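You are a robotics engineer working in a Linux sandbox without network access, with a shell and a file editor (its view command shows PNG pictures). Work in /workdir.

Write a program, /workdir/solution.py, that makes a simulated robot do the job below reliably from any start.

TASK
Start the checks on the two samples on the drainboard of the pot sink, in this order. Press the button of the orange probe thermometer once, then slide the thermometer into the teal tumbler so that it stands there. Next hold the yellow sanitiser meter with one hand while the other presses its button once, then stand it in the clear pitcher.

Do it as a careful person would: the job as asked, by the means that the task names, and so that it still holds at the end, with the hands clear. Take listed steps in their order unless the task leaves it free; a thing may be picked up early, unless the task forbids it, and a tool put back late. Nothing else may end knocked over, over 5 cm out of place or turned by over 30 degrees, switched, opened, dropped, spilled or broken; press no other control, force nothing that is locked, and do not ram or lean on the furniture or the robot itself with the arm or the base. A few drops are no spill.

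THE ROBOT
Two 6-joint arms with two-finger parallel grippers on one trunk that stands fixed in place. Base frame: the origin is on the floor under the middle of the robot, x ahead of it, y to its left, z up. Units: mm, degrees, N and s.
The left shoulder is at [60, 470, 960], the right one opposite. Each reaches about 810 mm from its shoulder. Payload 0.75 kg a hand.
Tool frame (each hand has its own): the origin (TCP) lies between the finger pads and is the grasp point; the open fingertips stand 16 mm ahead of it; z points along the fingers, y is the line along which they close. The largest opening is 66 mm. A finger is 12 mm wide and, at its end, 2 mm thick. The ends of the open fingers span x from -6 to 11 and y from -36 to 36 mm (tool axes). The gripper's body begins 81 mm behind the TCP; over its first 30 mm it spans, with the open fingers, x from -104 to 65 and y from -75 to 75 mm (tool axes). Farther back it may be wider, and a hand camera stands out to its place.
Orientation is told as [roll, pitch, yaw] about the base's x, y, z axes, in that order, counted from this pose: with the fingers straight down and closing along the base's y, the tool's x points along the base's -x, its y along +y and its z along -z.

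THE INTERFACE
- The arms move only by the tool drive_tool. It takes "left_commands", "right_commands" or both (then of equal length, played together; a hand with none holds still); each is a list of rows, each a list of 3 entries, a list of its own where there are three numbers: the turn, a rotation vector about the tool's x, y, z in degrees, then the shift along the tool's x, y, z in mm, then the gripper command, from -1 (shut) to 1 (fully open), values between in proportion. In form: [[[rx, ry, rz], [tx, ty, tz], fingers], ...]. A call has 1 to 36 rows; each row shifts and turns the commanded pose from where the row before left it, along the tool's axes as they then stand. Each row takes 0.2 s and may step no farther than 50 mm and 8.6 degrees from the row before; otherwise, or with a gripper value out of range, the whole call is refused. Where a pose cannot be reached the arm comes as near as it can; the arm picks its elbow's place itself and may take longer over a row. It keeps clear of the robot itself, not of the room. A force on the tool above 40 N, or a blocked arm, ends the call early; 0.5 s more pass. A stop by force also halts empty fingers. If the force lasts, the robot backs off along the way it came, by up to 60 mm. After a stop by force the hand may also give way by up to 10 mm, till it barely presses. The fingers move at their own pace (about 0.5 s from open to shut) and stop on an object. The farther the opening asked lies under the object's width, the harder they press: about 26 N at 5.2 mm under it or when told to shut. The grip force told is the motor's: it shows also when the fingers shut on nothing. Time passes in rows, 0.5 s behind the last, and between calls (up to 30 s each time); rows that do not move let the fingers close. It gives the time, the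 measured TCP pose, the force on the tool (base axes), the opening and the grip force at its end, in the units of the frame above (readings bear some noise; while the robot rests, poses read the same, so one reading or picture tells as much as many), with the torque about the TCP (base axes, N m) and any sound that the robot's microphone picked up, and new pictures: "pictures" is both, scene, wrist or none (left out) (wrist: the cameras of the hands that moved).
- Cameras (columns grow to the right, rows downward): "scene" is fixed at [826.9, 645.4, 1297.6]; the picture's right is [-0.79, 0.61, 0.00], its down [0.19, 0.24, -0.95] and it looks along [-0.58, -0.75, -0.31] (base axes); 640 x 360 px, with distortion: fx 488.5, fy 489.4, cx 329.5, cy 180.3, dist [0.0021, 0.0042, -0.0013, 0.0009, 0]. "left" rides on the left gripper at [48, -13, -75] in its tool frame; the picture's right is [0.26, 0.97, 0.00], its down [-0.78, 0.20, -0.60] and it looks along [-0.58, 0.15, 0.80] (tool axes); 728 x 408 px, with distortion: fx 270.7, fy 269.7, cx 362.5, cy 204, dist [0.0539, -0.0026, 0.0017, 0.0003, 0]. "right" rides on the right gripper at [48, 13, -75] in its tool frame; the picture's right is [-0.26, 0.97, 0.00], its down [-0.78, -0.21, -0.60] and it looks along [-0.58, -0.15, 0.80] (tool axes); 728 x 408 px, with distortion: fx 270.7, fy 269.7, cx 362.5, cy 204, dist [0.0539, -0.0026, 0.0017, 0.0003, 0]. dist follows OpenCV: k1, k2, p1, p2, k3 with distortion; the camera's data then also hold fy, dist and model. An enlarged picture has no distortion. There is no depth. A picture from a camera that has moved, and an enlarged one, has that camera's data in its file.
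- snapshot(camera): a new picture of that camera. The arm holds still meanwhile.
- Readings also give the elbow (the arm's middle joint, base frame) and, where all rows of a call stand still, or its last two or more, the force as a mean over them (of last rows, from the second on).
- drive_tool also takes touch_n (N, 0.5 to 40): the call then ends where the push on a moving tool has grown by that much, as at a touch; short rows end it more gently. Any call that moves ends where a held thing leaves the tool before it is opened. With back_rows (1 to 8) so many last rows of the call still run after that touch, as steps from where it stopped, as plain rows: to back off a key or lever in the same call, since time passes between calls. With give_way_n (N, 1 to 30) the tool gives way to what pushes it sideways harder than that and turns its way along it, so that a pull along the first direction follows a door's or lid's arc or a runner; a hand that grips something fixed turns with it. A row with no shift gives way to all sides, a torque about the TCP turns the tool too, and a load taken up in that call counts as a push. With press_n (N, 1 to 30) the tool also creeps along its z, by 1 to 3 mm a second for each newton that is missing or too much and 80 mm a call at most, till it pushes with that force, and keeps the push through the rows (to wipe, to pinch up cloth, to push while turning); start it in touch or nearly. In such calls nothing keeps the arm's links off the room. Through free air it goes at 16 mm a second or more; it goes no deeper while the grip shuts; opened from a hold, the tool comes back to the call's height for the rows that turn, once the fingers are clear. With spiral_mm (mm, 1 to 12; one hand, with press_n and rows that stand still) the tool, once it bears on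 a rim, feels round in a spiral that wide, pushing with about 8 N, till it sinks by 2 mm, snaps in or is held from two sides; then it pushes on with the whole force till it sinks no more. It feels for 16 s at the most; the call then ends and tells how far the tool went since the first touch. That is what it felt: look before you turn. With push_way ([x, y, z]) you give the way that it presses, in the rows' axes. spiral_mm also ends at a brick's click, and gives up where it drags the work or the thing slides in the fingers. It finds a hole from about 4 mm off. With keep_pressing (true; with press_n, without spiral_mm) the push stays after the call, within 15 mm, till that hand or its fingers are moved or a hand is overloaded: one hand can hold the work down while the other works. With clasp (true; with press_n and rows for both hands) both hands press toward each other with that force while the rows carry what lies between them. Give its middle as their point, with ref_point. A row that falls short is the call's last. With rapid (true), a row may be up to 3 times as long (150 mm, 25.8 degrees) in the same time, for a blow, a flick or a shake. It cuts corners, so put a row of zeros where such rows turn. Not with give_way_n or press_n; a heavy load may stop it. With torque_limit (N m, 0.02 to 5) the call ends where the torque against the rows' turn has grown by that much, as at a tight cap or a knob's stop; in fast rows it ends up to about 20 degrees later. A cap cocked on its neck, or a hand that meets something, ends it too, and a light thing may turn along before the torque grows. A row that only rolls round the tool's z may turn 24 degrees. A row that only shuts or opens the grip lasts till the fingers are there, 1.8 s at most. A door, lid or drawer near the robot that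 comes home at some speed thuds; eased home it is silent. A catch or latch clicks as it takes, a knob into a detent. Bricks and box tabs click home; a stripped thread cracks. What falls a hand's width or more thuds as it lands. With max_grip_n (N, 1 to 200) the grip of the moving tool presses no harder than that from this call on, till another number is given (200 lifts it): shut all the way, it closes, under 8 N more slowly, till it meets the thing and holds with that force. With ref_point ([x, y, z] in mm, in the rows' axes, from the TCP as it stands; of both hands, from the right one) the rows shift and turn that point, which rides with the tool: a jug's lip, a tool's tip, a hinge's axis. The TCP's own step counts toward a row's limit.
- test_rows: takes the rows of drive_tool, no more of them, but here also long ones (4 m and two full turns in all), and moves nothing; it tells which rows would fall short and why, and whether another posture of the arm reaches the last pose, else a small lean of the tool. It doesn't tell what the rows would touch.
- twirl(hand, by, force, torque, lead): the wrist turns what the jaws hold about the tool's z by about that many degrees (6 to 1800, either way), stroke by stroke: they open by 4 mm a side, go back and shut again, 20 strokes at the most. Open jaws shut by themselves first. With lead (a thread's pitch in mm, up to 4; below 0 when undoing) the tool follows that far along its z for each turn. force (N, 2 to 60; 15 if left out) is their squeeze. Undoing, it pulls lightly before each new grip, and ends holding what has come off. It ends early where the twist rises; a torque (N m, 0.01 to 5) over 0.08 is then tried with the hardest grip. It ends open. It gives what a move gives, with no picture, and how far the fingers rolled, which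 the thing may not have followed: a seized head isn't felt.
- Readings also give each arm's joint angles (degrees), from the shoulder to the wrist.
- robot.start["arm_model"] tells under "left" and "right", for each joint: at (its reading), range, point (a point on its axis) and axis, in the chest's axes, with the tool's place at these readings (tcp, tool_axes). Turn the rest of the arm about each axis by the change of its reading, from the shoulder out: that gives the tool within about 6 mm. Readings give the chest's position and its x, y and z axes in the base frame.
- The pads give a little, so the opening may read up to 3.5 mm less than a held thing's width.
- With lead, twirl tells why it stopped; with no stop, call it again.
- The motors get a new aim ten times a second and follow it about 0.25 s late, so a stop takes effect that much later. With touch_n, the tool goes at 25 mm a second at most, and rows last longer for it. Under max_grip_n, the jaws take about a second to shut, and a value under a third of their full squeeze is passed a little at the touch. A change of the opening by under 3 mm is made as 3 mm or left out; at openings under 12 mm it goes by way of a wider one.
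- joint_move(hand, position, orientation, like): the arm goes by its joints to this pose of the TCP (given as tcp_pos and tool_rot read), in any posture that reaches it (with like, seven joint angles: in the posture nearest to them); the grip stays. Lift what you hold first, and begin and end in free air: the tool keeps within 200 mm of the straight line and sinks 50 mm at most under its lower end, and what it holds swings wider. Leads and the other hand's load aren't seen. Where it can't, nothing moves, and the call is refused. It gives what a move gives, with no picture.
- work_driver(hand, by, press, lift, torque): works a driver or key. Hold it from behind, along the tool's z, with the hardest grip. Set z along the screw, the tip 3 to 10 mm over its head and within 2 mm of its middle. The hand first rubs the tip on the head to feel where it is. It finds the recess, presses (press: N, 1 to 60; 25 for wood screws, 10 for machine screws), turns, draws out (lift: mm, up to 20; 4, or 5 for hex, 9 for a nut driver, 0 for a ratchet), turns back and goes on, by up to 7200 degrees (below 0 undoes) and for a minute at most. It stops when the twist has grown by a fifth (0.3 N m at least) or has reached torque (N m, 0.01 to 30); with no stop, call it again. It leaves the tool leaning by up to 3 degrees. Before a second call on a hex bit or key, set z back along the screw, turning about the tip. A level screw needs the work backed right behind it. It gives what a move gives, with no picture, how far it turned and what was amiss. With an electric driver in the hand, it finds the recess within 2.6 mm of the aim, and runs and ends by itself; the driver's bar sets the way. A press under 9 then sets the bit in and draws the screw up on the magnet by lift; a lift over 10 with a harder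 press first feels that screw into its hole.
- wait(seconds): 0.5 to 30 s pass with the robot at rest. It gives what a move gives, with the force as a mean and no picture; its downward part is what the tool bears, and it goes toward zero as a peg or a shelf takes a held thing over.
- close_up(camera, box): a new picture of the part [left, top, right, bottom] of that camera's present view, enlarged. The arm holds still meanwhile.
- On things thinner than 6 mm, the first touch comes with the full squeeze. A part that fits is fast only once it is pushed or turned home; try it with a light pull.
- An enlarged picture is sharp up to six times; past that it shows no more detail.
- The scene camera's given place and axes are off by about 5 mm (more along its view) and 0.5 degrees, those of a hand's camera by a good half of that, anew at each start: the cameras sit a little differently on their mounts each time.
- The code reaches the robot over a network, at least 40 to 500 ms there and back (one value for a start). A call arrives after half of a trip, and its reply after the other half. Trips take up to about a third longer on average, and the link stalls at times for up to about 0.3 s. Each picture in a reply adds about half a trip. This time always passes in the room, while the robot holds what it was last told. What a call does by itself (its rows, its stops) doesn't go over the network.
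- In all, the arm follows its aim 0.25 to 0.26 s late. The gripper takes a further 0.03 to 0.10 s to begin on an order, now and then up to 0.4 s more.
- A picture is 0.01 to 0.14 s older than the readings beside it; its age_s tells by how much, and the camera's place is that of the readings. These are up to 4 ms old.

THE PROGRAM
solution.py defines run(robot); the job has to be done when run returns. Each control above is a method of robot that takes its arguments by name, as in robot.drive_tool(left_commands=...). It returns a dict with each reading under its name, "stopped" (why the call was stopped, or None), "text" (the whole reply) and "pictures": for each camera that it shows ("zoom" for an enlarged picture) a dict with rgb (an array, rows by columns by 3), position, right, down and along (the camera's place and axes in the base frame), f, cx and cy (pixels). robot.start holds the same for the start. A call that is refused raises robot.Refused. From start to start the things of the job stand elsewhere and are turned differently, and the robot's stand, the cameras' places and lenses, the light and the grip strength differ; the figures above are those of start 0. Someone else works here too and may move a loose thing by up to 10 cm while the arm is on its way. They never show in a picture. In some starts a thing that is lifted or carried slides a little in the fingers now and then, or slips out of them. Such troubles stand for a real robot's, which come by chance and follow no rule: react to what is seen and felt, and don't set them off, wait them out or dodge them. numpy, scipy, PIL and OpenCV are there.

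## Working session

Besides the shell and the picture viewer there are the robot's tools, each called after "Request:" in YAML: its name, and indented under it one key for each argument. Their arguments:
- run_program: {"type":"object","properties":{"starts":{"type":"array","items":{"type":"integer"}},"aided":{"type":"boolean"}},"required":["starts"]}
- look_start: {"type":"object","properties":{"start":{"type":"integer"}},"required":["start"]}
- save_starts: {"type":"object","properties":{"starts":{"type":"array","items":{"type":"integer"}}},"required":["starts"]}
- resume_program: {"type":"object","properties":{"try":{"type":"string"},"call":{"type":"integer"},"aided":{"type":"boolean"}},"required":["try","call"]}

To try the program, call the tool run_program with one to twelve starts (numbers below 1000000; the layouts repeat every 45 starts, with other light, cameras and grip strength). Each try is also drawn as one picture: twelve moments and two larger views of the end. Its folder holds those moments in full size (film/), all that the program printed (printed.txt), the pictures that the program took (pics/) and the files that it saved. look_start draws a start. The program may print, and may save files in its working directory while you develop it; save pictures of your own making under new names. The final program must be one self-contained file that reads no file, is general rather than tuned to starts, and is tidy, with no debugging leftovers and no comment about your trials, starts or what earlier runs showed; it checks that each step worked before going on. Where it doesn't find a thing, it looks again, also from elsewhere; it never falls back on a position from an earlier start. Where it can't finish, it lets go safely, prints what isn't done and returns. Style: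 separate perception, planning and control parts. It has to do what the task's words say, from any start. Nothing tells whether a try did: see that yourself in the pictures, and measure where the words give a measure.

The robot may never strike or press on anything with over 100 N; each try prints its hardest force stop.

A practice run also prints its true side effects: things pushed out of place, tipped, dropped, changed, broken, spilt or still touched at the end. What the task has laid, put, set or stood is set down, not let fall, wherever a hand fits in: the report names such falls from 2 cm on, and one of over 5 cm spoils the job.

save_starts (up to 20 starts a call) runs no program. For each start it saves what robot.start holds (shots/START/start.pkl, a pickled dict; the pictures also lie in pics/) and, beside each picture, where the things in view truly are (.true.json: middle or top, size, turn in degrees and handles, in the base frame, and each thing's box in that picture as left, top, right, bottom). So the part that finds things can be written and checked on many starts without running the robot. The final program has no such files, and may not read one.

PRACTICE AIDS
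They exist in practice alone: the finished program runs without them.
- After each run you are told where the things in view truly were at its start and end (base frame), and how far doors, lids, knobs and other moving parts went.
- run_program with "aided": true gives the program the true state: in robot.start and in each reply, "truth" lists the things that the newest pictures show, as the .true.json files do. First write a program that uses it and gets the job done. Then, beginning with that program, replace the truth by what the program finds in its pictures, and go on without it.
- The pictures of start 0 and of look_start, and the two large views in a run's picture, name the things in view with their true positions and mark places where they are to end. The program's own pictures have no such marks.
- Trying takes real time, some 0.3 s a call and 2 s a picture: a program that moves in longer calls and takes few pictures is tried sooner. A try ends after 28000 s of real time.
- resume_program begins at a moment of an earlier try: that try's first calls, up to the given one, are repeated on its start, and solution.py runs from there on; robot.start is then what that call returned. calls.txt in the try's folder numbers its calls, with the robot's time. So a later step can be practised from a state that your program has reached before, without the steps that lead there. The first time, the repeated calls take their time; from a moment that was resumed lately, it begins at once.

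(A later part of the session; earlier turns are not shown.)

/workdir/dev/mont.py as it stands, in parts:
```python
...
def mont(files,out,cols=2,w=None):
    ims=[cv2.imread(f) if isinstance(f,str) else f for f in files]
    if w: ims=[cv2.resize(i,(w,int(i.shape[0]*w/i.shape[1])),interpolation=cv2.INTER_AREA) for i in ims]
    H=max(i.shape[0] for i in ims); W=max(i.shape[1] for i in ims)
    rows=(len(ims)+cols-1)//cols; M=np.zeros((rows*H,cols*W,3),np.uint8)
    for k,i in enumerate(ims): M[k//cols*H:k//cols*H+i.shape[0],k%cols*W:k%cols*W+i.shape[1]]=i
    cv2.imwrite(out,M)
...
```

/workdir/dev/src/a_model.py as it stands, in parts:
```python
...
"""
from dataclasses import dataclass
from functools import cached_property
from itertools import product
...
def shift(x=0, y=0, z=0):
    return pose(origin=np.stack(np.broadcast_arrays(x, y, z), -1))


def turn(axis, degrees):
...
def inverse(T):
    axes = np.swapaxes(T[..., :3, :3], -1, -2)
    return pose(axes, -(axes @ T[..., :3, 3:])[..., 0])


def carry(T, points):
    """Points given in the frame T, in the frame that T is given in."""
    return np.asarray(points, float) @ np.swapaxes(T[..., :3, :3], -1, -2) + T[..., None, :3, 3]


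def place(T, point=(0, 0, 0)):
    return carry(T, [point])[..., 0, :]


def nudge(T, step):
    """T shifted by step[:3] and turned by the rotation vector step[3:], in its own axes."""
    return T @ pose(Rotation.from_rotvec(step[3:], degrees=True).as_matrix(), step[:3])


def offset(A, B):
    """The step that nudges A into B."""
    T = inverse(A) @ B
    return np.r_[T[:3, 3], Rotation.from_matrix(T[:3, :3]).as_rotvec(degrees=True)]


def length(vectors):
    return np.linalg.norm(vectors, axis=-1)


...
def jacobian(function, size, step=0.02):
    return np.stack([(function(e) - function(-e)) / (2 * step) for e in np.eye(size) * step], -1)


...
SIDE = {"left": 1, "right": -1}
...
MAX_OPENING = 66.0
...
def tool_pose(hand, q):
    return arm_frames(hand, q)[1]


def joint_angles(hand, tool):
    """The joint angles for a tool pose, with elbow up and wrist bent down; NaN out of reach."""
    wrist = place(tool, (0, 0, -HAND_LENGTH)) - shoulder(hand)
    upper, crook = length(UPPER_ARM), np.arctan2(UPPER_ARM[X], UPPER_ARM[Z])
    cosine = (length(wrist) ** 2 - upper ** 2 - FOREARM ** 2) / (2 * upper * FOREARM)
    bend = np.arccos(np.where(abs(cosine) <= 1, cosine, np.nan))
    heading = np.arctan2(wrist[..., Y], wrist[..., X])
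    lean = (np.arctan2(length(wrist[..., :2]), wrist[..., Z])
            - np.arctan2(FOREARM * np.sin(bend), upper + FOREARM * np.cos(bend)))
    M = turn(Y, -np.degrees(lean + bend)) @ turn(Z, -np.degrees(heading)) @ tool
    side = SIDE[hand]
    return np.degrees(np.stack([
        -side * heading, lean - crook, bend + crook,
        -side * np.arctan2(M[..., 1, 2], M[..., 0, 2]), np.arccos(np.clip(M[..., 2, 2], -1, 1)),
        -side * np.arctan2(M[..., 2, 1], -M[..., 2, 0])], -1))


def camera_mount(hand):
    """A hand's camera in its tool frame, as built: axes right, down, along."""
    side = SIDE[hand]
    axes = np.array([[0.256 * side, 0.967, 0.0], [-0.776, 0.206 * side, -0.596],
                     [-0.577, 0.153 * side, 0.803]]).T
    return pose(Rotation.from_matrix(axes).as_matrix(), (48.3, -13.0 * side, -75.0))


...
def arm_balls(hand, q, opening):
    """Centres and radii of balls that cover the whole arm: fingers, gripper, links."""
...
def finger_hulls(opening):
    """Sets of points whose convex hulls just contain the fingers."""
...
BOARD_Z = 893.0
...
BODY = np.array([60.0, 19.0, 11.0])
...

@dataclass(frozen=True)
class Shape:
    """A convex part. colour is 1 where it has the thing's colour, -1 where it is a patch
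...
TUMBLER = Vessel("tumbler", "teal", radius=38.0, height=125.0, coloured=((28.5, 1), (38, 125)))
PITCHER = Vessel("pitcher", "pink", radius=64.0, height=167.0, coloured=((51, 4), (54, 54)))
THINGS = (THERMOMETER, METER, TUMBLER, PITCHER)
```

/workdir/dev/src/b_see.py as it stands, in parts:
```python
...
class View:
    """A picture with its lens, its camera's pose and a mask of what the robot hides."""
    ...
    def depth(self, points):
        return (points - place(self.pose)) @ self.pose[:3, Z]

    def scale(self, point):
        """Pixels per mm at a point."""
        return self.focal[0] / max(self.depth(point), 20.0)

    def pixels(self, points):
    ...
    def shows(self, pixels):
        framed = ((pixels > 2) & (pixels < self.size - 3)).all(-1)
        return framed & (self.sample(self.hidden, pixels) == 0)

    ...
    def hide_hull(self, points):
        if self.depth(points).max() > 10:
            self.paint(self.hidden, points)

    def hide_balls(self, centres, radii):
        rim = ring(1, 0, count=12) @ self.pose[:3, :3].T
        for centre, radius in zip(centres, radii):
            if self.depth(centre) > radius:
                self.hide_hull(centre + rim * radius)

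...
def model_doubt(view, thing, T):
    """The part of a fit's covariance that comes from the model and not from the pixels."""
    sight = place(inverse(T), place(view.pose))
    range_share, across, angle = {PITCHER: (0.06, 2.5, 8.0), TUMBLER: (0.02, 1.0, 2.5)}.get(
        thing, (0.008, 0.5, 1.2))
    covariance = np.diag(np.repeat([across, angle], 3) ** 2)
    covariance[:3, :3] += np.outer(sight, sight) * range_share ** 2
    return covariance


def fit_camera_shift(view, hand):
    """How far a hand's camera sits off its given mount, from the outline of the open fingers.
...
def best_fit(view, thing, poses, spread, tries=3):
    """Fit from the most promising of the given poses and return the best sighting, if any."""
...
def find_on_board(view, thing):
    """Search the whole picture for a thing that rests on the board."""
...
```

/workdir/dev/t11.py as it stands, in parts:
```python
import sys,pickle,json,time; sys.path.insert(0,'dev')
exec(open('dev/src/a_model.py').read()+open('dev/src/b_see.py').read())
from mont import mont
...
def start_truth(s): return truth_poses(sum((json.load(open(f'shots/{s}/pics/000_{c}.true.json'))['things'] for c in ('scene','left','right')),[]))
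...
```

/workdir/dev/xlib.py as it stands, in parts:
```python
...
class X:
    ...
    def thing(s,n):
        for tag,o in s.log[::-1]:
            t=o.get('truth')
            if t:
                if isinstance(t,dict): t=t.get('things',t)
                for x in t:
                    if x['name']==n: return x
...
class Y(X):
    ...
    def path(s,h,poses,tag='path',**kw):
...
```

```bash
cd /workdir; cat dev/xlib.py; cat solution.py | tail -80; cat dev/mont.py; ls runs/007_start10 runs/007_start10/pics | head -50
```

```text
import numpy as np, pickle, time
from scipy.spatial.transform import Rotation as Rot
R0=np.diag([-1.,1,-1])
def rpy2R(a): return Rot.from_euler('xyz',a,degrees=True).as_matrix()@R0
def R2rpy(R): return Rot.from_matrix(R@R0).as_euler('xyz',degrees=True)
def rv(v): return Rot.from_rotvec(np.array(v,float),degrees=True).as_matrix()
def lg(R): return Rot.from_matrix(R).as_rotvec(degrees=True)
class X:
    def __init__(s,robot):
        s.r=robot; s.last=dict(robot.start); s.log=[('start',robot.start)]; s.g={'left':1.,'right':1.}
    def pose(s,h): return np.array(s.last[h+'_tcp_pos']),rpy2R(s.last[h+'_tool_rot'])
    def note(s,tag,o,h=None):
        s.last.update({k:v for k,v in o.items() if k!='pictures'}); s.log.append((tag,o))
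        if h: print(tag,o.get('clock'),o.get(h+'_tcp_pos'),o.get(h+'_tool_rot'),'F',o.get(h+'_force'),'w',o.get(h+'_gripper_width'),o.get(h+'_gripper_force'),o['stopped'],[ (k,o[k]) for k in o if 'sound' in k or 'hear' in k])
        return o
    def rows(s,p0,Ra,p1,Rb,g,step=25,turn=6):
        w=lg(Ra.T@Rb); n=int(max(1,np.ceil(np.linalg.norm(p1-p0)/step),np.ceil(np.linalg.norm(w)/turn)))
        out=[]
        for i in range(n):
            Ri=Ra@rv(w*i/n); out.append([list(map(float,w/n)),list(map(float,Ri.T@(p1-p0)/n)),float(g)])
        return out
    def go(s,h,p,R=None,g=None,tag='go',step=25,turn=6,**kw):
        p0,Ra=s.pose(h); R=Ra if R is None else R
        if g is not None: s.g[h]=g
        rows=s.rows(p0,Ra,np.array(p,float),R,s.g[h],step,turn)
        for i in range(0,len(rows),36):
            o=s.note(tag,s.r.drive_tool(**{h+'_commands':rows[i:i+36]},**kw),h)
        return o
    def rel(s,h,d,tag='rel',n=1,**kw):
        p0,Ra=s.pose(h)
        return s.note(tag,s.r.drive_tool(**{h+'_commands':[[[0,0,0],list(map(float,Ra.T@np.array(d,float)/n)),s.g[h]]]*n},**kw),h)
    def grip(s,h,g,n=1,**kw):
        s.g[h]=g
        return s.note('grip',s.r.drive_tool(**{h+'_commands':[[[0,0,0],[0,0,0],g]]*n},**kw),h)
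    def snap(s,c,tag='snap'): return s.note(tag,s.r.snapshot(camera=c))
    def zoom(s,c,box,tag='zoom'):
        W,H=(640,360) if c=='scene' else (728,408)
        return s.note(tag,s.r.close_up(camera=c,box=[int(b) for b in np.clip(box,0,[W,H,W,H])]))
    def thing(s,n):
        for tag,o in s.log[::-1]:
            t=o.get('truth')
            if t:
                if isinstance(t,dict): t=t.get('things',t)
                for x in t:
                    if x['name']==n: return x
    def save(s): pickle.dump(s.log,open('log.pkl','wb'))
def proj(c,P):
    d=np.array(P,float)-c['position']; z=d@c['along']
    return np.array([c['cx']+c['f']*(d@c['right'])/z,c['cy']+c['f']*(d@c['down'])/z])
def Rz(a): c,s=np.cos(a),np.sin(a); return np.array([[c,-s,0],[s,c,0],[0,0,1.]])
def Ry(a): c,s=np.cos(a),np.sin(a); return np.array([[c,0,s],[0,1.,0],[-s,0,c]])
SIDE={'left':1,'right':-1}
def q6(a): return np.delete(np.array(a,float),2)
def fk(h,q,full=False):
    m=SIDE[h]; a=np.radians(q); S=np.array([60,470.*m,960])
    A=Rz(-m*a[0]); B=A@Ry(a[1]); E=S+B@[60,0,300]; C=B@Ry(a[2]); W=E+C@[0,0,300]
    D=C@Rz(-m*a[3]); F=D@Ry(a[4]); T=F@Rz(-m*a[5])
    if full: return W+T[:,2]*200,T,[S,S,E,W,W,W],[-m*A[:,2],B[:,1],C[:,1],-m*C[:,2],D[:,1],-m*F[:,2]]
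    return W+T[:,2]*200,T
def ik(h,p,R):
    m=SIDE[h]; W=p-R[:,2]*200-[60,470.*m,960]; az=np.arctan2(W[1],W[0]); r=np.hypot(*W[:2]); d=np.linalg.norm(W)
    L1=np.hypot(60,300); off=np.arctan2(60,300); c=(d*d-L1*L1-9e4)/(2*L1*300)
    if abs(c)>1: return []
    b=np.arccos(c); u=np.arctan2(r,W[2])-np.arctan2(300*np.sin(b),L1+300*np.cos(b))
    a1,a2=u-off,b+off
    M=(Rz(az)@Ry(a1+a2)).T@R; out=[]
    for sg in (1,-1):
        t=sg*np.arccos(np.clip(M[2,2],-1,1)); f=np.arctan2(sg*M[1,2],sg*M[0,2]); g=np.arctan2(sg*M[2,1],-sg*M[2,0])
        out.append(np.degrees([-m*az,a1,a2,-m*f,t,-m*g]))
    return out
class Y(X):
    def __init__(s,robot):
        super().__init__(robot); s.cmd={h:s.pose(h) for h in SIDE}; s.rec=[]
    def q(s,h): return q6(s.last[h+'_joint angles'])
    def ikn(s,h,p,R,near=None):
        near=s.q(h) if near is None else near
        return min(ik(h,np.array(p,float),R),key=lambda q:np.abs(q-near).sum())
    def path(s,h,poses,tag='path',**kw):
        rows=[]; p,R=s.cmd[h]
        for p1,R1 in poses:
            rows.append([list(map(float,lg(R.T@R1))),list(map(float,R.T@(p1-p))),float(s.g[h])]); p,R=p1,R1
        for i in range(0,len(rows),36):
            o=s.note(tag,s.r.drive_tool(**{h+'_commands':rows[i:i+36]},**kw),h)
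        s.cmd[h]=(p,R); s.rec.append((h,s.ikn(h,p,R),s.ikn(h,*s.pose(h)),p,s.pose(h)[0],o[h+'_force'],o[h+'_wrist_torque'],o['stopped']))
        if [k for k in o if 'reach' in k]: print(o['text'])
        return o
    def lin(s,h,p,R=None,step=25,turn=5,**kw):
        p0,Ra=s.cmd[h]; R=Ra if R is None else R; p=np.array(p,float); w=lg(Ra.T@R)
        n=int(max(1,np.ceil(np.linalg.norm(p-p0)/step),np.ceil(np.linalg.norm(w)/turn)))
        return s.path(h,[(p0+(p-p0)*i/n,Ra@rv(w*i/n)) for i in range(1,n+1)],**kw)
    def jnt(s,h,q,step=25,turn=6,**kw):
        q0=s.ikn(h,*s.cmd[h]); P=[fk(h,q0+(q-q0)*t) for t in np.linspace(0,1,41)]
        m=max(max(np.linalg.norm(a[0]-b[0])/step,np.linalg.norm(lg(a[1].T@b[1]))/turn) for a,b in zip(P,P[1:]))
        n=int(max(1,np.ceil(m*40)))
        return s.path(h,[fk(h,q0+(q-q0)*i/n) for i in range(1,n+1)],**kw)
    def jm(s,h,q,tag='jm'):
        p,R=fk(h,q); o=s.note(tag,s.r.joint_move(hand=h,position=list(map(float,p)),orientation=list(map(float,R2rpy(R))),like=list(map(float,np.insert(q,2,0)))),h); s.cmd[h]=(p,R); return o
    def save(s): pickle.dump(s.log,open('log.pkl','wb')); pickle.dump(s.rec,open('rec.pkl','wb'))
def outward(h,p,tilt,roll=0,dyaw=0):
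    az=np.arctan2(p[1]-470*SIDE[h],p[0]-60)+np.radians(dyaw)
    return Rz(az)@Ry(-np.radians(tilt))@R0@Rz(np.radians(roll))
    if full: return W+T[:,2]*200,T,[S,S,E,W,W,W],[-m*A[:,2],B[:,1],C[:,1],-m*C[:,2],D[:,1],-m*F[:,2]]
    return W+T[:,2]*200,T
def ik(h,p,R):
    m=SIDE[h]; W=p-R[:,2]*200-[60,470.*m,960]; az=np.arctan2(W[1],W[0]); r=np.hypot(*W[:2]); d=np.linalg.norm(W)
    L1=np.hypot(60,300); off=np.arctan2(60,300); c=(d*d-L1*L1-9e4)/(2*L1*300)
    if abs(c)>1: return []
    b=np.arccos(c); u=np.arctan2(r,W[2])-np.arctan2(300*np.sin(b),L1+300*np.cos(b))
    a1,a2=u-off,b+off
    M=(Rz(az)@Ry(a1+a2)).T@R; out=[]
    for sg in (1,-1):
        t=sg*np.arccos(np.clip(M[2,2],-1,1)); f=np.arctan2(sg*M[1,2],sg*M[0,2]); g=np.arctan2(sg*M[2,1],-sg*M[2,0])
        out.append(np.degrees([-m*az,a1,a2,-m*f,t,-m*g]))
    return out
class Y(X):
    def __init__(s,robot):
        super().__init__(robot); s.cmd={h:s.pose(h) for h in SIDE}; s.rec=[]
    def q(s,h): return q6(s.last[h+'_joint angles'])
    def ikn(s,h,p,R,near=None):
        near=s.q(h) if near is None else near
        return min(ik(h,np.array(p,float),R),key=lambda q:np.abs(q-near).sum())
    def path(s,h,poses,tag='path',**kw):
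        rows=[]; p,R=s.cmd[h]
        for p1,R1 in poses:
            rows.append([list(map(float,lg(R.T@R1))),list(map(float,R.T@(p1-p))),float(s.g[h])]); p,R=p1,R1
        for i in range(0,len(rows),36):
            o=s.note(tag,s.r.drive_tool(**{h+'_commands':rows[i:i+36]},**kw),h)
        s.cmd[h]=(p,R); s.rec.append((h,s.ikn(h,p,R),s.ikn(h,*s.pose(h)),p,s.pose(h)[0],o[h+'_force'],o[h+'_wrist_torque'],o['stopped']))
        if [k for k in o if 'reach' in k]: print(o['text'])
        return o
    def lin(s,h,p,R=None,step=25,turn=5,**kw):
        p0,Ra=s.cmd[h]; R=Ra if R is None else R; p=np.array(p,float); w=lg(Ra.T@R)
        n=int(max(1,np.ceil(np.linalg.norm(p-p0)/step),np.ceil(np.linalg.norm(w)/turn)))
        return s.path(h,[(p0+(p-p0)*i/n,Ra@rv(w*i/n)) for i in range(1,n+1)],**kw)
    def jnt(s,h,q,step=25,turn=6,**kw):
        q0=s.ikn(h,*s.cmd[h]); P=[fk(h,q0+(q-q0)*t) for t in np.linspace(0,1,41)]
        m=max(max(np.linalg.norm(a[0]-b[0])/step,np.linalg.norm(lg(a[1].T@b[1]))/turn) for a,b in zip(P,P[1:]))
        n=int(max(1,np.ceil(m*40)))
        return s.path(h,[fk(h,q0+(q-q0)*i/n) for i in range(1,n+1)],**kw)
    def jm(s,h,q,tag='jm'):
        p,R=fk(h,q); o=s.note(tag,s.r.joint_move(hand=h,position=list(map(float,p)),orientation=list(map(float,R2rpy(R))),like=list(map(float,np.insert(q,2,0)))),h); s.cmd[h]=(p,R); return o
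    def save(s): pickle.dump(s.log,open('log.pkl','wb')); pickle.dump(s.rec,open('rec.pkl','wb'))
def outward(h,p,tilt,roll=0,dyaw=0):
    az=np.arctan2(p[1]-470*SIDE[h],p[0]-60)+np.radians(dyaw)
    return Rz(az)@Ry(-np.radians(tilt))@R0@Rz(np.radians(roll))
def CAM(h):
    m=SIDE[h]; a=np.array([-.576,.152*m,.803]); r=np.array([.256*m,.967,0]); r-=a*(r@a)/(a@a); a/=np.linalg.norm(a); r/=np.linalg.norm(r); return np.c_[r,np.cross(a,r),a]
def view(x,h,target,dist,tilt,roll,tag,zoom=None,g=1,dyaw=0):
    target=np.array(target,float); R=outward(h,target,tilt,roll,dyaw); ray=R@CAM(h)@[0,-.33,1]; ray/=np.linalg.norm(ray)
    p=target-ray*dist-R@[48,-13*SIDE[h],-75]; Q=ik(h,p,R)
    if not Q: print(tag,'no ik'); return
    x.g[h]=g
    o=x.jnt(h,Q[0],tag=tag); o=x.snap(h,tag); x.log[-1][1].update({k:v for k,v in x.last.items() if k.startswith(h)})
    if zoom:
        u=proj(o['pictures'][h],target); x.zoom(h,[u[0]-zoom,u[1]-zoom*.56,u[0]+zoom,u[1]+zoom*.56],tag+'_z')
def run(robot):
    x=Y(robot); sc=robot.start['pictures']['scene']
    try:
        x.lin('right',[250,-200,1170]); x.lin('right',[250,-500,1170])
        h='left'
        x.lin(h,x.cmd[h][0]+[0,0,90])
        th=x.thing('probe thermometer')['centre']; me=x.thing('sanitiser meter')['centre']; tu=x.thing('tumbler')['centre']; pi=x.thing('pitcher')['centre']
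        tk=np.array(x.thing('probe thermometer on key')['centre']); mk=np.array(x.thing('sanitiser meter on key')['centre'])
        view(x,h,tu,260,20,160,'tu',150)
        view(x,h,th,270,45,160,'th',160)
        view(x,h,me,270,45,160,'me',160)
        view(x,h,(tk+th)/2,200,45,160,'tb',130)
        view(x,h,(mk+me)/2,200,45,160,'mb',130)
        for tilt,roll in ((45,100),(45,45),(35,0),(45,-45),(45,-100),(45,-160),(60,-160),(60,-90)):
            view(x,h,(tk+th)/2,260,tilt,roll,'tb',130 if roll==0 else None)
        view(x,h,(mk+me)/2,260,35,0,'mb',130)
        view(x,h,pi,330,35,0,'pi',180)
        x.jnt(h,ik(h,np.array([300,700,1200]),R0@Ry(.5))[0])
        h='right'
        view(x,h,pi,330,40,160,'pi',180)
        for tilt,roll in ((45,160),(45,90),(35,0),(45,-90),(45,-160)):
            view(x,h,(mk+me)/2,260,tilt,roll,'mb')
        x.jnt(h,ik(h,np.array([300,-600,1200]),R0@Ry(.5))[0])
        for n in ['probe thermometer','sanitiser meter','tumbler','pitcher']:
            t=x.thing(n); u=proj(sc,t['centre']); x.zoom('scene',[u[0]-80,u[1]-60,u[0]+80,u[1]+60],'z_'+n)
    finally: x.save()
import sys,cv2,numpy as np
def mont(files,out,cols=2,w=None):
    ims=[cv2.imread(f) if isinstance(f,str) else f for f in files]
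    if w: ims=[cv2.resize(i,(w,int(i.shape[0]*w/i.shape[1])),interpolation=cv2.INTER_AREA) for i in ims]
    H=max(i.shape[0] for i in ims); W=max(i.shape[1] for i in ims)
    rows=(len(ims)+cols-1)//cols; M=np.zeros((rows*H,cols*W,3),np.uint8)
    for k,i in enumerate(ims): M[k//cols*H:k//cols*H+i.shape[0],k%cols*W:k%cols*W+i.shape[1]]=i
    cv2.imwrite(out,M)
if __name__=='__main__': mont(sys.argv[3:],sys.argv[1],int(sys.argv[2]))
runs/007_start10:
calls.txt
film
film.png
log.pkl
pics
printed.txt
rec.pkl
solution.py

runs/007_start10/pics:
000_left.json
000_left.png
000_right.json
000_right.png
000_scene.json
000_scene.png
007_left.json
007_left.png
008_zoom.json
008_zoom.png
010_left.json
010_left.png
011_zoom.json
011_zoom.png
013_left.json
013_left.png
015_zoom.json
015_zoom.png
017_left.json
017_left.png
018_zoom.json
018_zoom.png
020_left.json
020_left.png
021_zoom.json
021_zoom.png
024_left.json
024_left.png
027_left.json
027_left.png
029_left.json
029_left.png
030_zoom.json
030_zoom.png
033_left.json
033_left.png
035_left.json
035_left.png
038_left.json
```

View /workdir/start0/pics/000_scene.png

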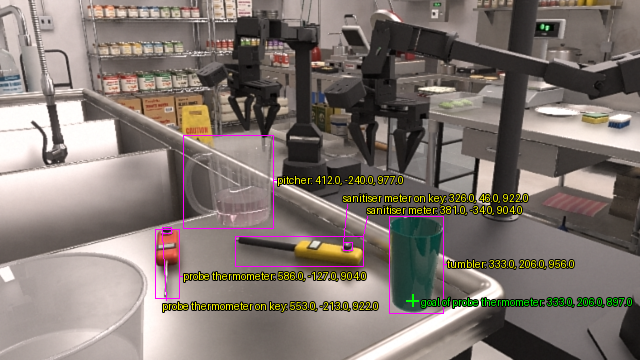

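View /workdir/dev/scenes0.png

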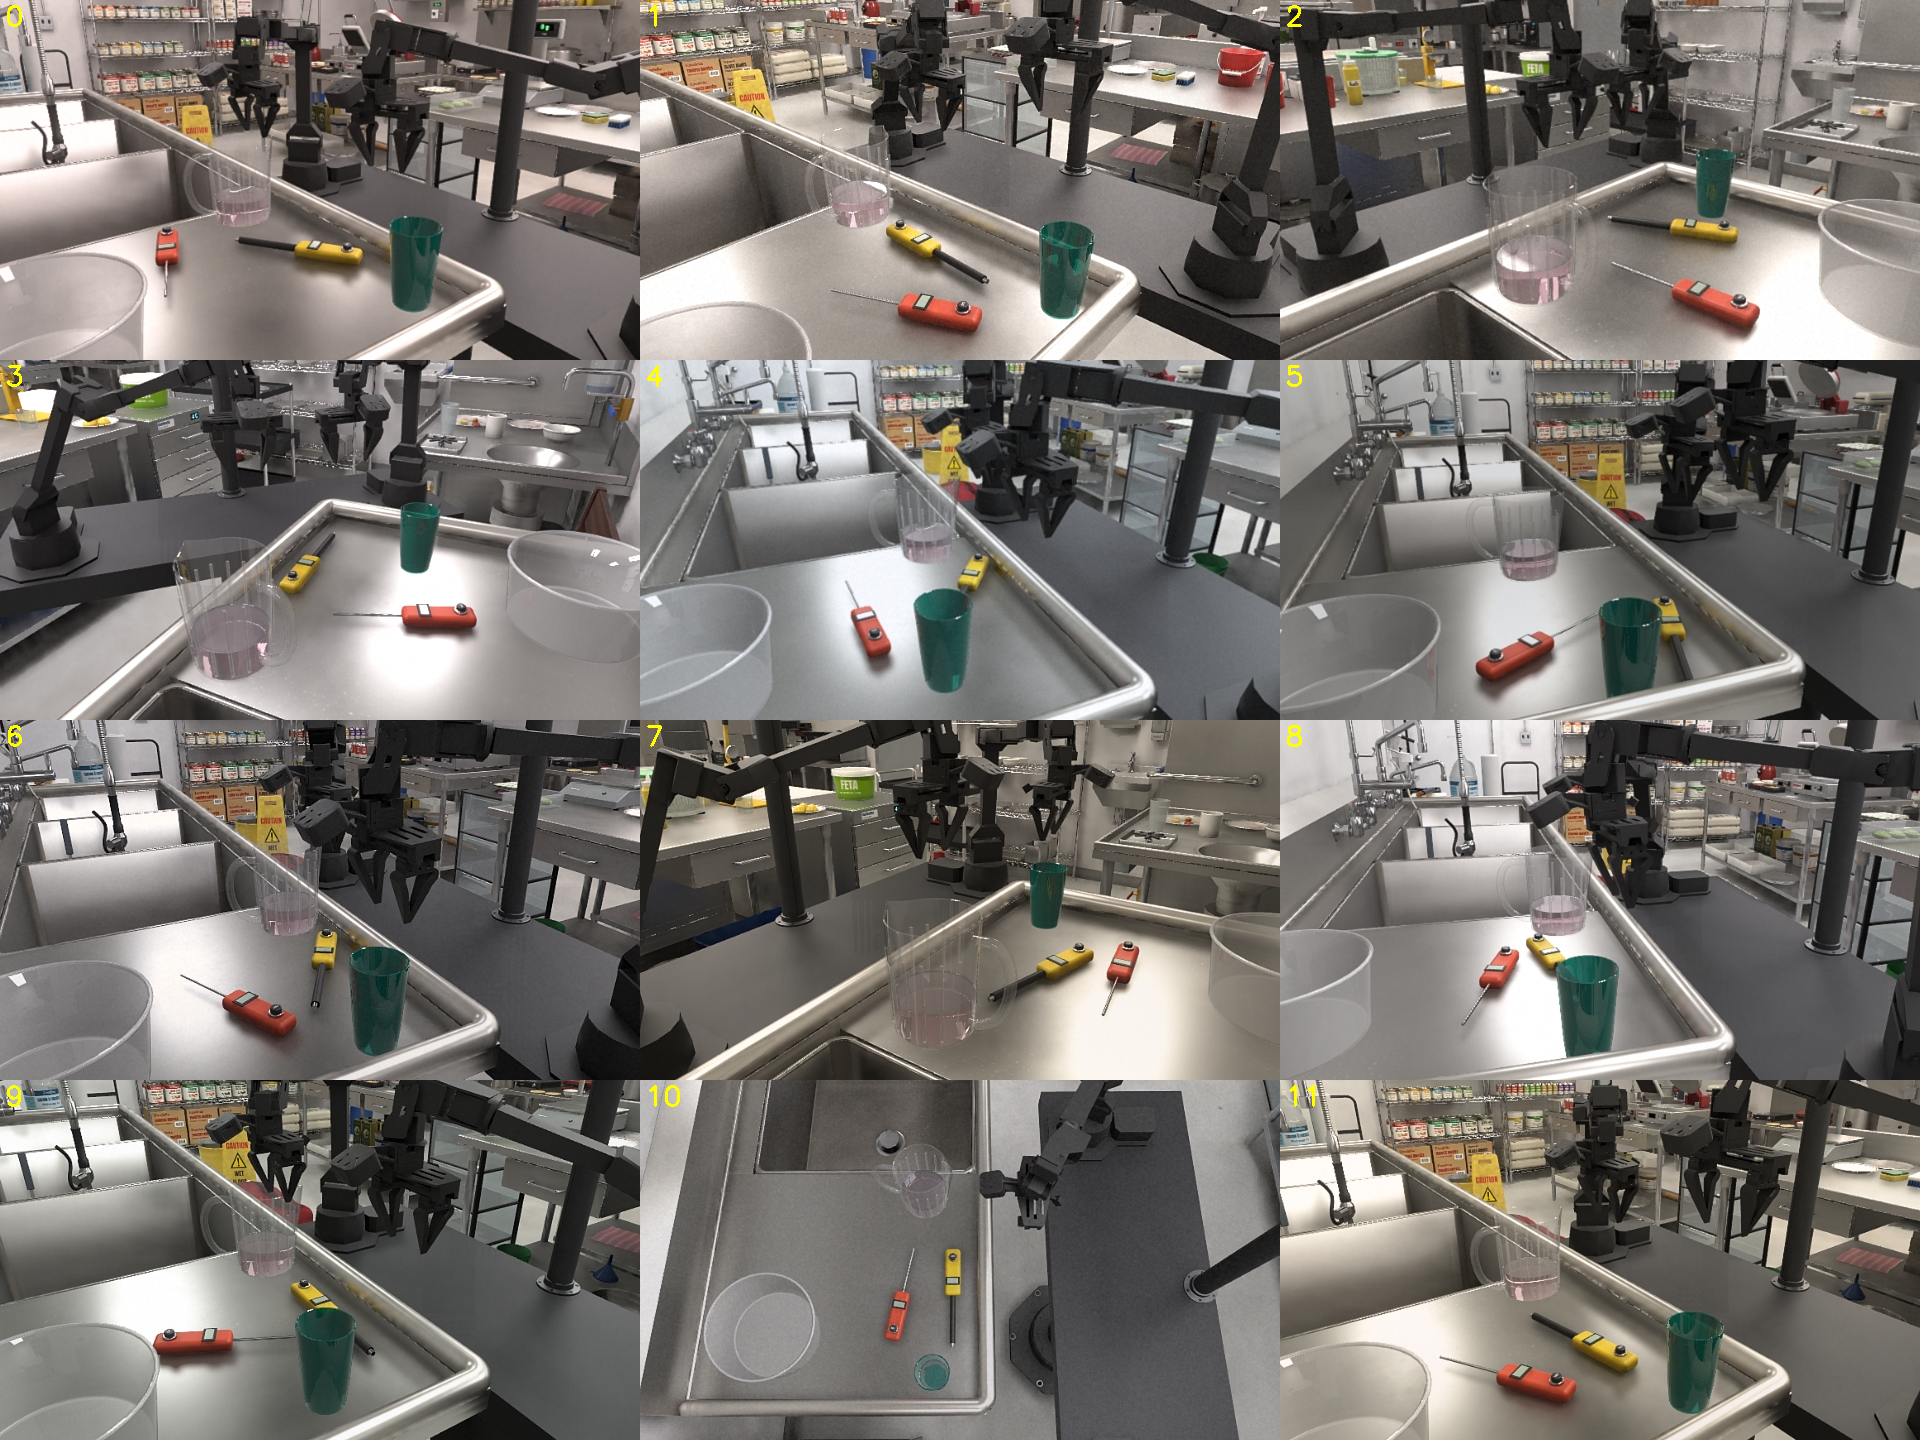

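```bash
cd /workdir; cat > dev/t12.py <<'E'
import sys; sys.path.insert(0,'dev')
from t11 import *
names=set()
for s in range(35):
    ts=sum((json.load(open(f'shots/{s}/pics/000_{c}.true.json'))['things'] for c in ('scene','left','right')),[])
    names|={t['name'] for t in ts}
    TR=start_truth(s)
    yaw=lambda T: int(np.degrees(np.arctan2(T[1,0],T[0,0])))
    tub=[t for t in ts if 'tub' in t['name']]
    print(s,*[f"{th.name[:3]} {place(TR[th])[:2].round().astype(int)} {yaw(TR[th]) if th is not TUMBLER else ''}" for th in THINGS if th in TR], tub[0]['centre'][:2] if tub else '')
print(names)
d=pickle.load(open('shots/0/start.pkl','rb')); print({k:(v if k!='rgb' else 0) for k,v in d['pictures']['scene'].items()})
E
python3 dev/t12.py
```

```text
0 the [ 565 -181] -110 met [346  17] 124 tum [333 206]  pit [ 380 -240] 0 
1 the [529 218] 115 met [421  38] -91 tum [392 332]  pit [ 418 -120] 9 
2 the [ 609 -198] 3 met [484  -9] 22 tum [441  94]  pit [ 380 -322] 0 
3 the [646 194] 67 met [438  22] -41 tum [478 251]  pit [ 609 -138] 34 
4 the [551 110] 95 met [324  -7] -126 tum [471 249]  pit [ 380 -143] 0 
5 the [636 160] 28 met [384 136] -106 tum [514 294]  pit [ 557 -161] -20 
6 the [500 196] 116 met [328  66] -121 tum [379 321]  pit [339 -80] 0 [759.0, 230.0]
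7 the [559  90] 95 met [474  36] 73 tum [367 190]  pit [ 380 -221] 0 
8 the [510  71] -109 met [426  25] -76 tum [412 333]  pit [ 380 -115] 0 
9 the [ 561 -104] -25 met [ 338 -120] -90 tum [446 103]  pit [ 347 -304] -21 
10 the [566  89] 79 met [433 -20] -90 tum [471 233]  pit [ 506 -224] -8 
11 the [529  73] 121 met [399  63] 102 tum [366 226]  pit [ 380 -225] 0 
12 the [545  86] -52 met [366  82] 87 tum [338 231]  pit [ 333 -180] 0 [753.0, 130.0]
13 the [559 -52] -58 met [400 -53] -91 tum [429 228]  pit [ 431 -207] 180 
14 the [579 -86] 107 met [354  42] 73 tum [472 140]  pit [ 391 -307] 148 
15 the [572 165] 84 met [380  12] -90 tum [308 120]  pit [ 380 -148] 0 
16 the [469 132] 103 met [360  57] -90 tum [457 277]  pit [ 438 -194] 169 
17 the [461 267] 88 met [380  56] -90 tum [370 276]  pit [ 344 -182] 67 
18 the [673 214] 46 met [460 130] -90 tum [356 272]  pit [391 -20] -85 
19 the [560 101] 67 met [430 -10] -90 tum [484 248]  pit [ 445 -166] 2 
20 the [607 205] 77 met [399  30] -90 tum [443 279]  pit [ 385 -188] 18 
21 the [ 583 -127] -105 met [ 435 -124] -113 tum [423 146]  pit [ 380 -329] 0 
22 the [508 126] -86 met [430   0] -90 tum [395 276]  pit [ 547 -117] -14 
23 the [532 -69] -125 met [380  -8] -90 tum [308 125]  pit [ 400 -152] -176 
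24 the [ 510 -126] -175 met [470  21] -5 tum [430 239]  pit [ 380 -245] 0 
25 the [489 145] 170 met [383  30] -90 tum [463 239]  pit [ 383 -130] 0 
26 the [546 279] 76 met [431  80] -90 tum [424 343]  
27 the [ 601 -118] -43 met [ 380 -194] -90 tum [422 134]  pit [ 380 -354] 0 
28 the [545  98] -176 met [426 -12] 164 tum [522 211]  pit [ 524 -177] -20 
29 the [500  51] -116 met [322 -82] -122 tum [353 149]  pit [ 380 -223] 0 
30 the [536 -42] -95 met [300 -90] -86 tum [390 184]  pit [ 380 -254] 0 
31 the [642 112] 90 met [326  71] -105 tum [511 241]  pit [ 337 -131] -2 
32 the [481  23] -149 met [380  50] -90 tum [432 335]  pit [ 391 -134] 176 
33 the [581  78] 80 met [418 111] 94 tum [316 221]  pit [ 371 -183] -57 
34 the [612 113] 71 met [457  22] -10 tum [330 261]  pit [ 380 -142] 0 
{'glass rinser star', 'tumbler', 'sanitiser meter', 'sanitiser meter on key', 'round tub', 'pitcher', 'probe thermometer on key', 'pitcher sink', 'teal cup', 'probe thermometer'}
{'position': array([ 826.9,  645.4, 1297.6]), 'right': array([-0.8,  0.6,  0. ]), 'down': array([ 0.2,  0.2, -1. ]), 'along': array([-0.6, -0.8, -0.3]), 'f': 488.5, 'cx': 329.5, 'cy': 180.3, 'fy': 489.4, 'dist': array([ 0.,  0., -0.,  0.,  0.]), 'model': 'radial', 'age_s': 0.092, 'rgb': 0}
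```

```bash
cd /workdir; python3 - <<'E'
import re
s=open('dev/src/b_see.py').read()
s=s.replace('''    range_share, across, angle = {PITCHER: (0.06, 2.5, 8.0), TUMBLER: (0.02, 1.0, 2.5)}.get(
        thing, (0.008, 0.5, 1.2))
    covariance = np.diag(np.repeat([across, angle], 3) ** 2)
    covariance[:3, :3] += np.outer(sight, sight) * range_share ** 2
''','''    range_share, across, angle = {PITCHER: (0.06, 2.5, 8.0), TUMBLER: (0.02, 1.0, 2.5)}.get(
        thing, (0.008, 0.5, 1.2))
    pixel = 1 / view.scale(place(T))
    covariance = np.diag(np.repeat([np.hypot(across, pixel / 2), np.hypot(angle, pixel)], 3) ** 2)
    covariance[:3, :3] += np.outer(sight, sight) * (range_share ** 2 + (0.012 * pixel) ** 2)
''')
open('dev/src/b_see.py','w').write(s)
E
cat > dev/src/c_world.py <<'E'
# --- What is known ---

def given_pose(picture):
    axes = np.c_[picture["right"], picture["down"], picture["along"]]
    return pose(Rotation.from_matrix(axes).as_matrix(), picture["position"])


class World:
    """A Kalman filter over the scene camera's error, each arm's joint offsets, the play that is
    left at each hand, and the things' poses. A held thing's pose is kept in its hand's frame."""

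    PARTS = ("scene", "left joints", "right joints", "left", "right") + THINGS
    SCENE_SPREAD = (5, 5, 8, 0.5, 0.5, 0.5)
    JOINT_SPREAD = (2, 1.5, 2, 5, 2.5, 3)
    PLAY_SPREAD = np.array([2, 2, 2, 1, 1, 1.0])
    RESTING_SPREAD = (150, 150, 0.3, 0.3, 0.3, 60)
    LOOSE_SPREAD = (60, 60, 60, 30, 30, 30)
    HELD_SPREAD = (8, 1, 6, 4, 12, 3)
    SURPRISE = 25.0

    def __init__(self, start):
        self.scene_pose = given_pose(start["pictures"]["scene"])
        self.mounts = {hand: camera_mount(hand) for hand in SIDE}
        self.readings, self.openings, self.anchors, self.holders = {}, {}, {}, {}
        self.handle_scores = np.zeros(len(HANDLE_YAWS))
        self.state = np.zeros(6 * len(self.PARTS))
        self.covariance = np.zeros((len(self.state),) * 2)
        self.restart("scene", self.SCENE_SPREAD)
        for hand in SIDE:
            self.restart(f"{hand} joints", self.JOINT_SPREAD)
            self.restart(hand, self.PLAY_SPREAD)
        self.note(start)

    def part(self, name):
        first = 6 * self.PARTS.index(name)
        return slice(first, first + 6)

    def restart(self, name, spread, kept=0.0):
        """Forget one part of the state, all but the share kept."""
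        part = self.part(name)
        self.state[part] *= kept
        self.covariance[part] *= kept
        self.covariance[:, part] *= kept
        self.covariance[part, part] += np.diag(np.square(spread)) * (1 - kept ** 2)

    def note(self, reply):
        """Take in the readings of a reply."""
        for hand in SIDE:
            reading = np.delete(np.array(reply[f"{hand}_joint angles"], float), 2)
            travel = length(reading - self.readings.get(hand, reading))
            self.restart(hand, self.PLAY_SPREAD, kept=np.exp(-travel / 120))
            self.readings[hand], self.openings[hand] = reading, reply[f"{hand}_gripper_width"]

    def put(self, thing, T, spread, holder=None):
        self.holders[thing] = holder
        self.anchors[thing] = inverse(self.tool(holder)) @ T if holder else T
        self.restart(thing, spread)

    def put_on_board(self, thing, T):
        if isinstance(thing, Vessel):
            resting = shift(T[X, 3], T[Y, 3], BOARD_Z)
        else:
            resting = shift(T[X, 3], T[Y, 3], BOARD_Z + BODY[Z]) @ turn(Z, heading(T))
        if thing is PITCHER:
            self.handle_scores[:] = 0
        self.put(thing, resting, self.RESTING_SPREAD)

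    def drop(self, thing):
        self.anchors.pop(thing, None)
        self.holders.pop(thing, None)

    def angles(self, hand):
        return self.readings[hand] + self.state[self.part(f"{hand} joints")]

    def solve(self, hand, tools):
        return joint_angles(hand, tools @ inverse(nudge(np.eye(4), self.state[self.part(hand)])))

    def tool(self, hand, step=0.0):
        state = self.state + step
        q = self.readings[hand] + state[self.part(f"{hand} joints")]
        return nudge(tool_pose(hand, q), state[self.part(hand)])

    def camera(self, name, step=0.0):
        if name in SIDE:
            return self.tool(name, step) @ self.mounts[name]
        return nudge(self.scene_pose, (self.state + step)[self.part(name)])

    def pose(self, thing, step=0.0):
        T = nudge(self.anchors[thing], (self.state + step)[self.part(thing)])
        return self.tool(self.holders[thing], step) @ T if self.holders[thing] else T

    def load(self, hand):
        return next((thing for thing, holder in self.holders.items() if holder == hand), None)

    def grasp(self, thing):
        """The holding tool's pose in the thing's frame."""
        return inverse(self.pose(thing)) @ self.tool(self.holders[thing])

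    def handle_yaws(self):
        """The ways in which the pitcher's handle may point, by what has been seen of it."""
        return HANDLE_YAWS[self.handle_scores >= self.handle_scores.max() - HANDLE_LEAD]

    def _misses(self, camera, thing, seen, step):
        """How a pose in a camera's frame differs from what the state foretells."""
        misses = offset(self.camera(camera, step) @ seen, self.pose(thing, step))
        return misses[:5] if isinstance(thing, Vessel) else misses

    def guesses(self, camera, thing, count=800):
        """Poses at which this camera may see the thing, the likeliest first."""
        T = self.pose(thing)
        seen = inverse(self.camera(camera)) @ T
        slopes = jacobian(lambda step: self._misses(camera, thing, seen, step), len(self.state))
        spread = slopes @ self.covariance @ slopes.T + np.eye(len(slopes))
        steps = np.random.default_rng(0).multivariate_normal(np.zeros(len(slopes)), spread, count)
        steps = np.pad(steps, ((0, 0), (0, 6 - len(slopes)))) * np.linspace(0, 1.7, count)[:, None] ** 0.5
        return T @ pose(Rotation.from_rotvec(steps[:, 3:], degrees=True).as_matrix(), steps[:, :3])

    def observe(self, camera, thing, sighting, check_only=False):
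        """Take in a sighting unless it conflicts with the state, and say whether it agrees."""
        seen, step = inverse(self.camera(camera)) @ sighting.pose, np.zeros(len(self.state))
        for _ in range(2):
            slopes = jacobian(lambda more: self._misses(camera, thing, seen, step + more), len(step))
            misses = self._misses(camera, thing, seen, step) - slopes @ step
            noise = sighting.covariance[:len(misses), :len(misses)]
            weights = np.linalg.inv(slopes @ self.covariance @ slopes.T + noise)
            gain = self.covariance @ slopes.T @ weights
            step = -gain @ misses
        agrees = misses @ weights @ misses < self.SURPRISE
        if agrees and not check_only:
            keep = np.eye(len(step)) - gain @ slopes
            self.state += step
            self.covariance = keep @ self.covariance @ keep.T + gain @ noise @ gain.T
        return agrees


class Eyes:
    """Takes pictures and brings the world up to date with them."""

    FIT_SPREAD = np.array([30, 30, 30, 15, 15, 15.0])

    def __init__(self, robot, world):
        self.robot, self.world = robot, world
        self.mount_support = dict.fromkeys(SIDE, 0.4)
        self.standing = set()

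    def look(self, camera, things=THINGS, check_only=False):
        """Take a picture; return those of the things that it shows."""
        picture = self.robot.snapshot(camera=camera)["pictures"][camera]
        if camera in SIDE:
            self._check_mount(camera, picture)
        view = View(picture, np.eye(4))
        return {thing for thing in things if self._find(camera, view, np.eye(4), thing, check_only)}

    def magnify(self, thing):
        """Look at a thing whose place is roughly known in an enlarged scene picture."""
        whole = View(self.robot.start["pictures"]["scene"], self.world.camera("scene"))
        middle = place(self.world.pose(thing), (0, 0, thing.height / 2 * isinstance(thing, Vessel))
                       if isinstance(thing, Vessel) else (0, 0, 0))
        half = np.minimum(np.array([16 / 9, 1]) * (125 if thing is PITCHER else 95) * whole.scale(middle),
                          whole.size / 2)
        centre = np.clip(whole.pixels(middle), half, whole.size - half)
        box = [int(edge) for edge in np.r_[centre - half, centre + half]]
        picture = self.robot.close_up(camera="scene", box=box)["pictures"]["zoom"]
        aim = inverse(self.world.scene_pose) @ given_pose(picture)
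        return self._find("scene", View(picture, np.eye(4)), aim, thing, False)

    def _check_mount(self, hand, picture):
        if self.world.openings[hand] > MAX_OPENING - 0.5 and self.mount_support[hand] < 0.8:
            moved, support = fit_camera_shift(View(picture, camera_mount(hand)), hand)
            if support > self.mount_support[hand] and length(moved) < 12:
                self.mount_support[hand] = support
                self.world.mounts[hand] = shift(*moved) @ camera_mount(hand)

    def _mask(self, camera, view, thing):
        """Mark what the arms and the nearer things hide."""
        world = self.world
        view.hidden[:] = 0
        far = view.depth(place(world.pose(thing))) if thing in world.anchors else np.inf
        for hand in SIDE:
            if hand == camera:
                for hull in finger_hulls(world.openings[hand]):
                    view.hide_hull(carry(world.tool(hand), hull))
            else:
                centres, radii = arm_balls(hand, world.angles(hand), world.openings[hand])
                nearer = view.depth(centres) < far + 15
                view.hide_balls(centres[nearer], radii[nearer] + 2)
        for other in world.anchors.keys() - {thing, PITCHER}:
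            if view.depth(place(world.pose(other))) < far + 60 * isinstance(thing, Vessel):
                for shape in other.shapes:
                    view.hide_hull(carry(world.pose(other), shape.points))

    def _find(self, camera, view, aim, thing, check_only):
        world = self.world
        view.pose = world.camera(camera) @ aim
        self._mask(camera, view, thing)
        held = world.holders.get(thing)
        sighting = None
        if thing in world.anchors:
            spread = self.FIT_SPREAD * ((1, 1, 1, 0.4, 0.4, 0.05) if isinstance(thing, Vessel) else 1)
            sighting = best_fit(view, thing, world.guesses(camera, thing), spread)
            if sighting and world.observe(camera, thing, sighting, check_only):
                return self._seen(camera, view, aim, thing, check_only)
        if held or thing in self.standing:
            if not sighting or sighting.quality < 0.6:
                return False
            world.put(thing, world.pose(thing), world.HELD_SPREAD if held else world.LOOSE_SPREAD, held)
            return world.observe(camera, thing, sighting)
        found = filter(None, (sighting, find_on_board(view, thing)))
        sighting = max(found, key=lambda s: s.quality, default=None)
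        if not sighting:
            return False
        trial = deepcopy(world)
        trial.put_on_board(thing, sighting.pose)
        if not trial.observe(camera, thing, sighting):
            return False
        world.put_on_board(thing, sighting.pose)
        world.observe(camera, thing, sighting)
        return self._seen(camera, view, aim, thing, False)

    def _seen(self, camera, view, aim, thing, check_only):
        if thing is PITCHER and not check_only:
            view.pose = self.world.camera(camera) @ aim
            self.world.handle_scores += handle_scores(view, self.world.pose(thing))
        return True


E
python3 - <<'E'
s=open('/workdir/dev/src/a_model.py').read()
s=s.replace("from dataclasses import dataclass\n","from copy import deepcopy\nfrom dataclasses import dataclass\n")
s=s.replace('''def length(vectors):''','''def heading(T):
    """The direction of a frame's x axis seen from above."""
    return np.degrees(np.arctan2(T[..., Y, X], T[..., X, X]))


def length(vectors):''')
s=s.replace('''    heading = np.arctan2(wrist[..., Y], wrist[..., X])''','''    swing = np.arctan2(wrist[..., Y], wrist[..., X])''').replace("turn(Z, -np.degrees(heading))","turn(Z, -np.degrees(swing))").replace("-side * heading,","-side * swing,")
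s=s.replace("@dataclass(frozen=True)\nclass Instrument","@dataclass(frozen=True)\nclass Instrument")
open('/workdir/dev/src/a_model.py','w').write(s)
E
python3 - <<'E'
import pickle,cv2,sys
sys.path.insert(0,'/workdir/dev')
from mont import mont
L=pickle.load(open('/workdir/runs/007_start10/log.pkl','rb'))+pickle.load(open('/workdir/runs/003_start4/log.pkl','rb'))
ims=[]
for t,o in L:
    for k,p in o.get('pictures',{}).items():
        if 'pi' in t: ims.append(p['rgb'][:,:,::-1].copy()); print(t,k,p['rgb'].shape)
mont(ims,'/workdir/dev/m.png',2,728)
E
```

```text
pi right (408, 728, 3)
pi_z zoom (409, 728, 3)
z_pitcher zoom (358, 640, 3)
z_pitcher zoom (358, 640, 3)
```

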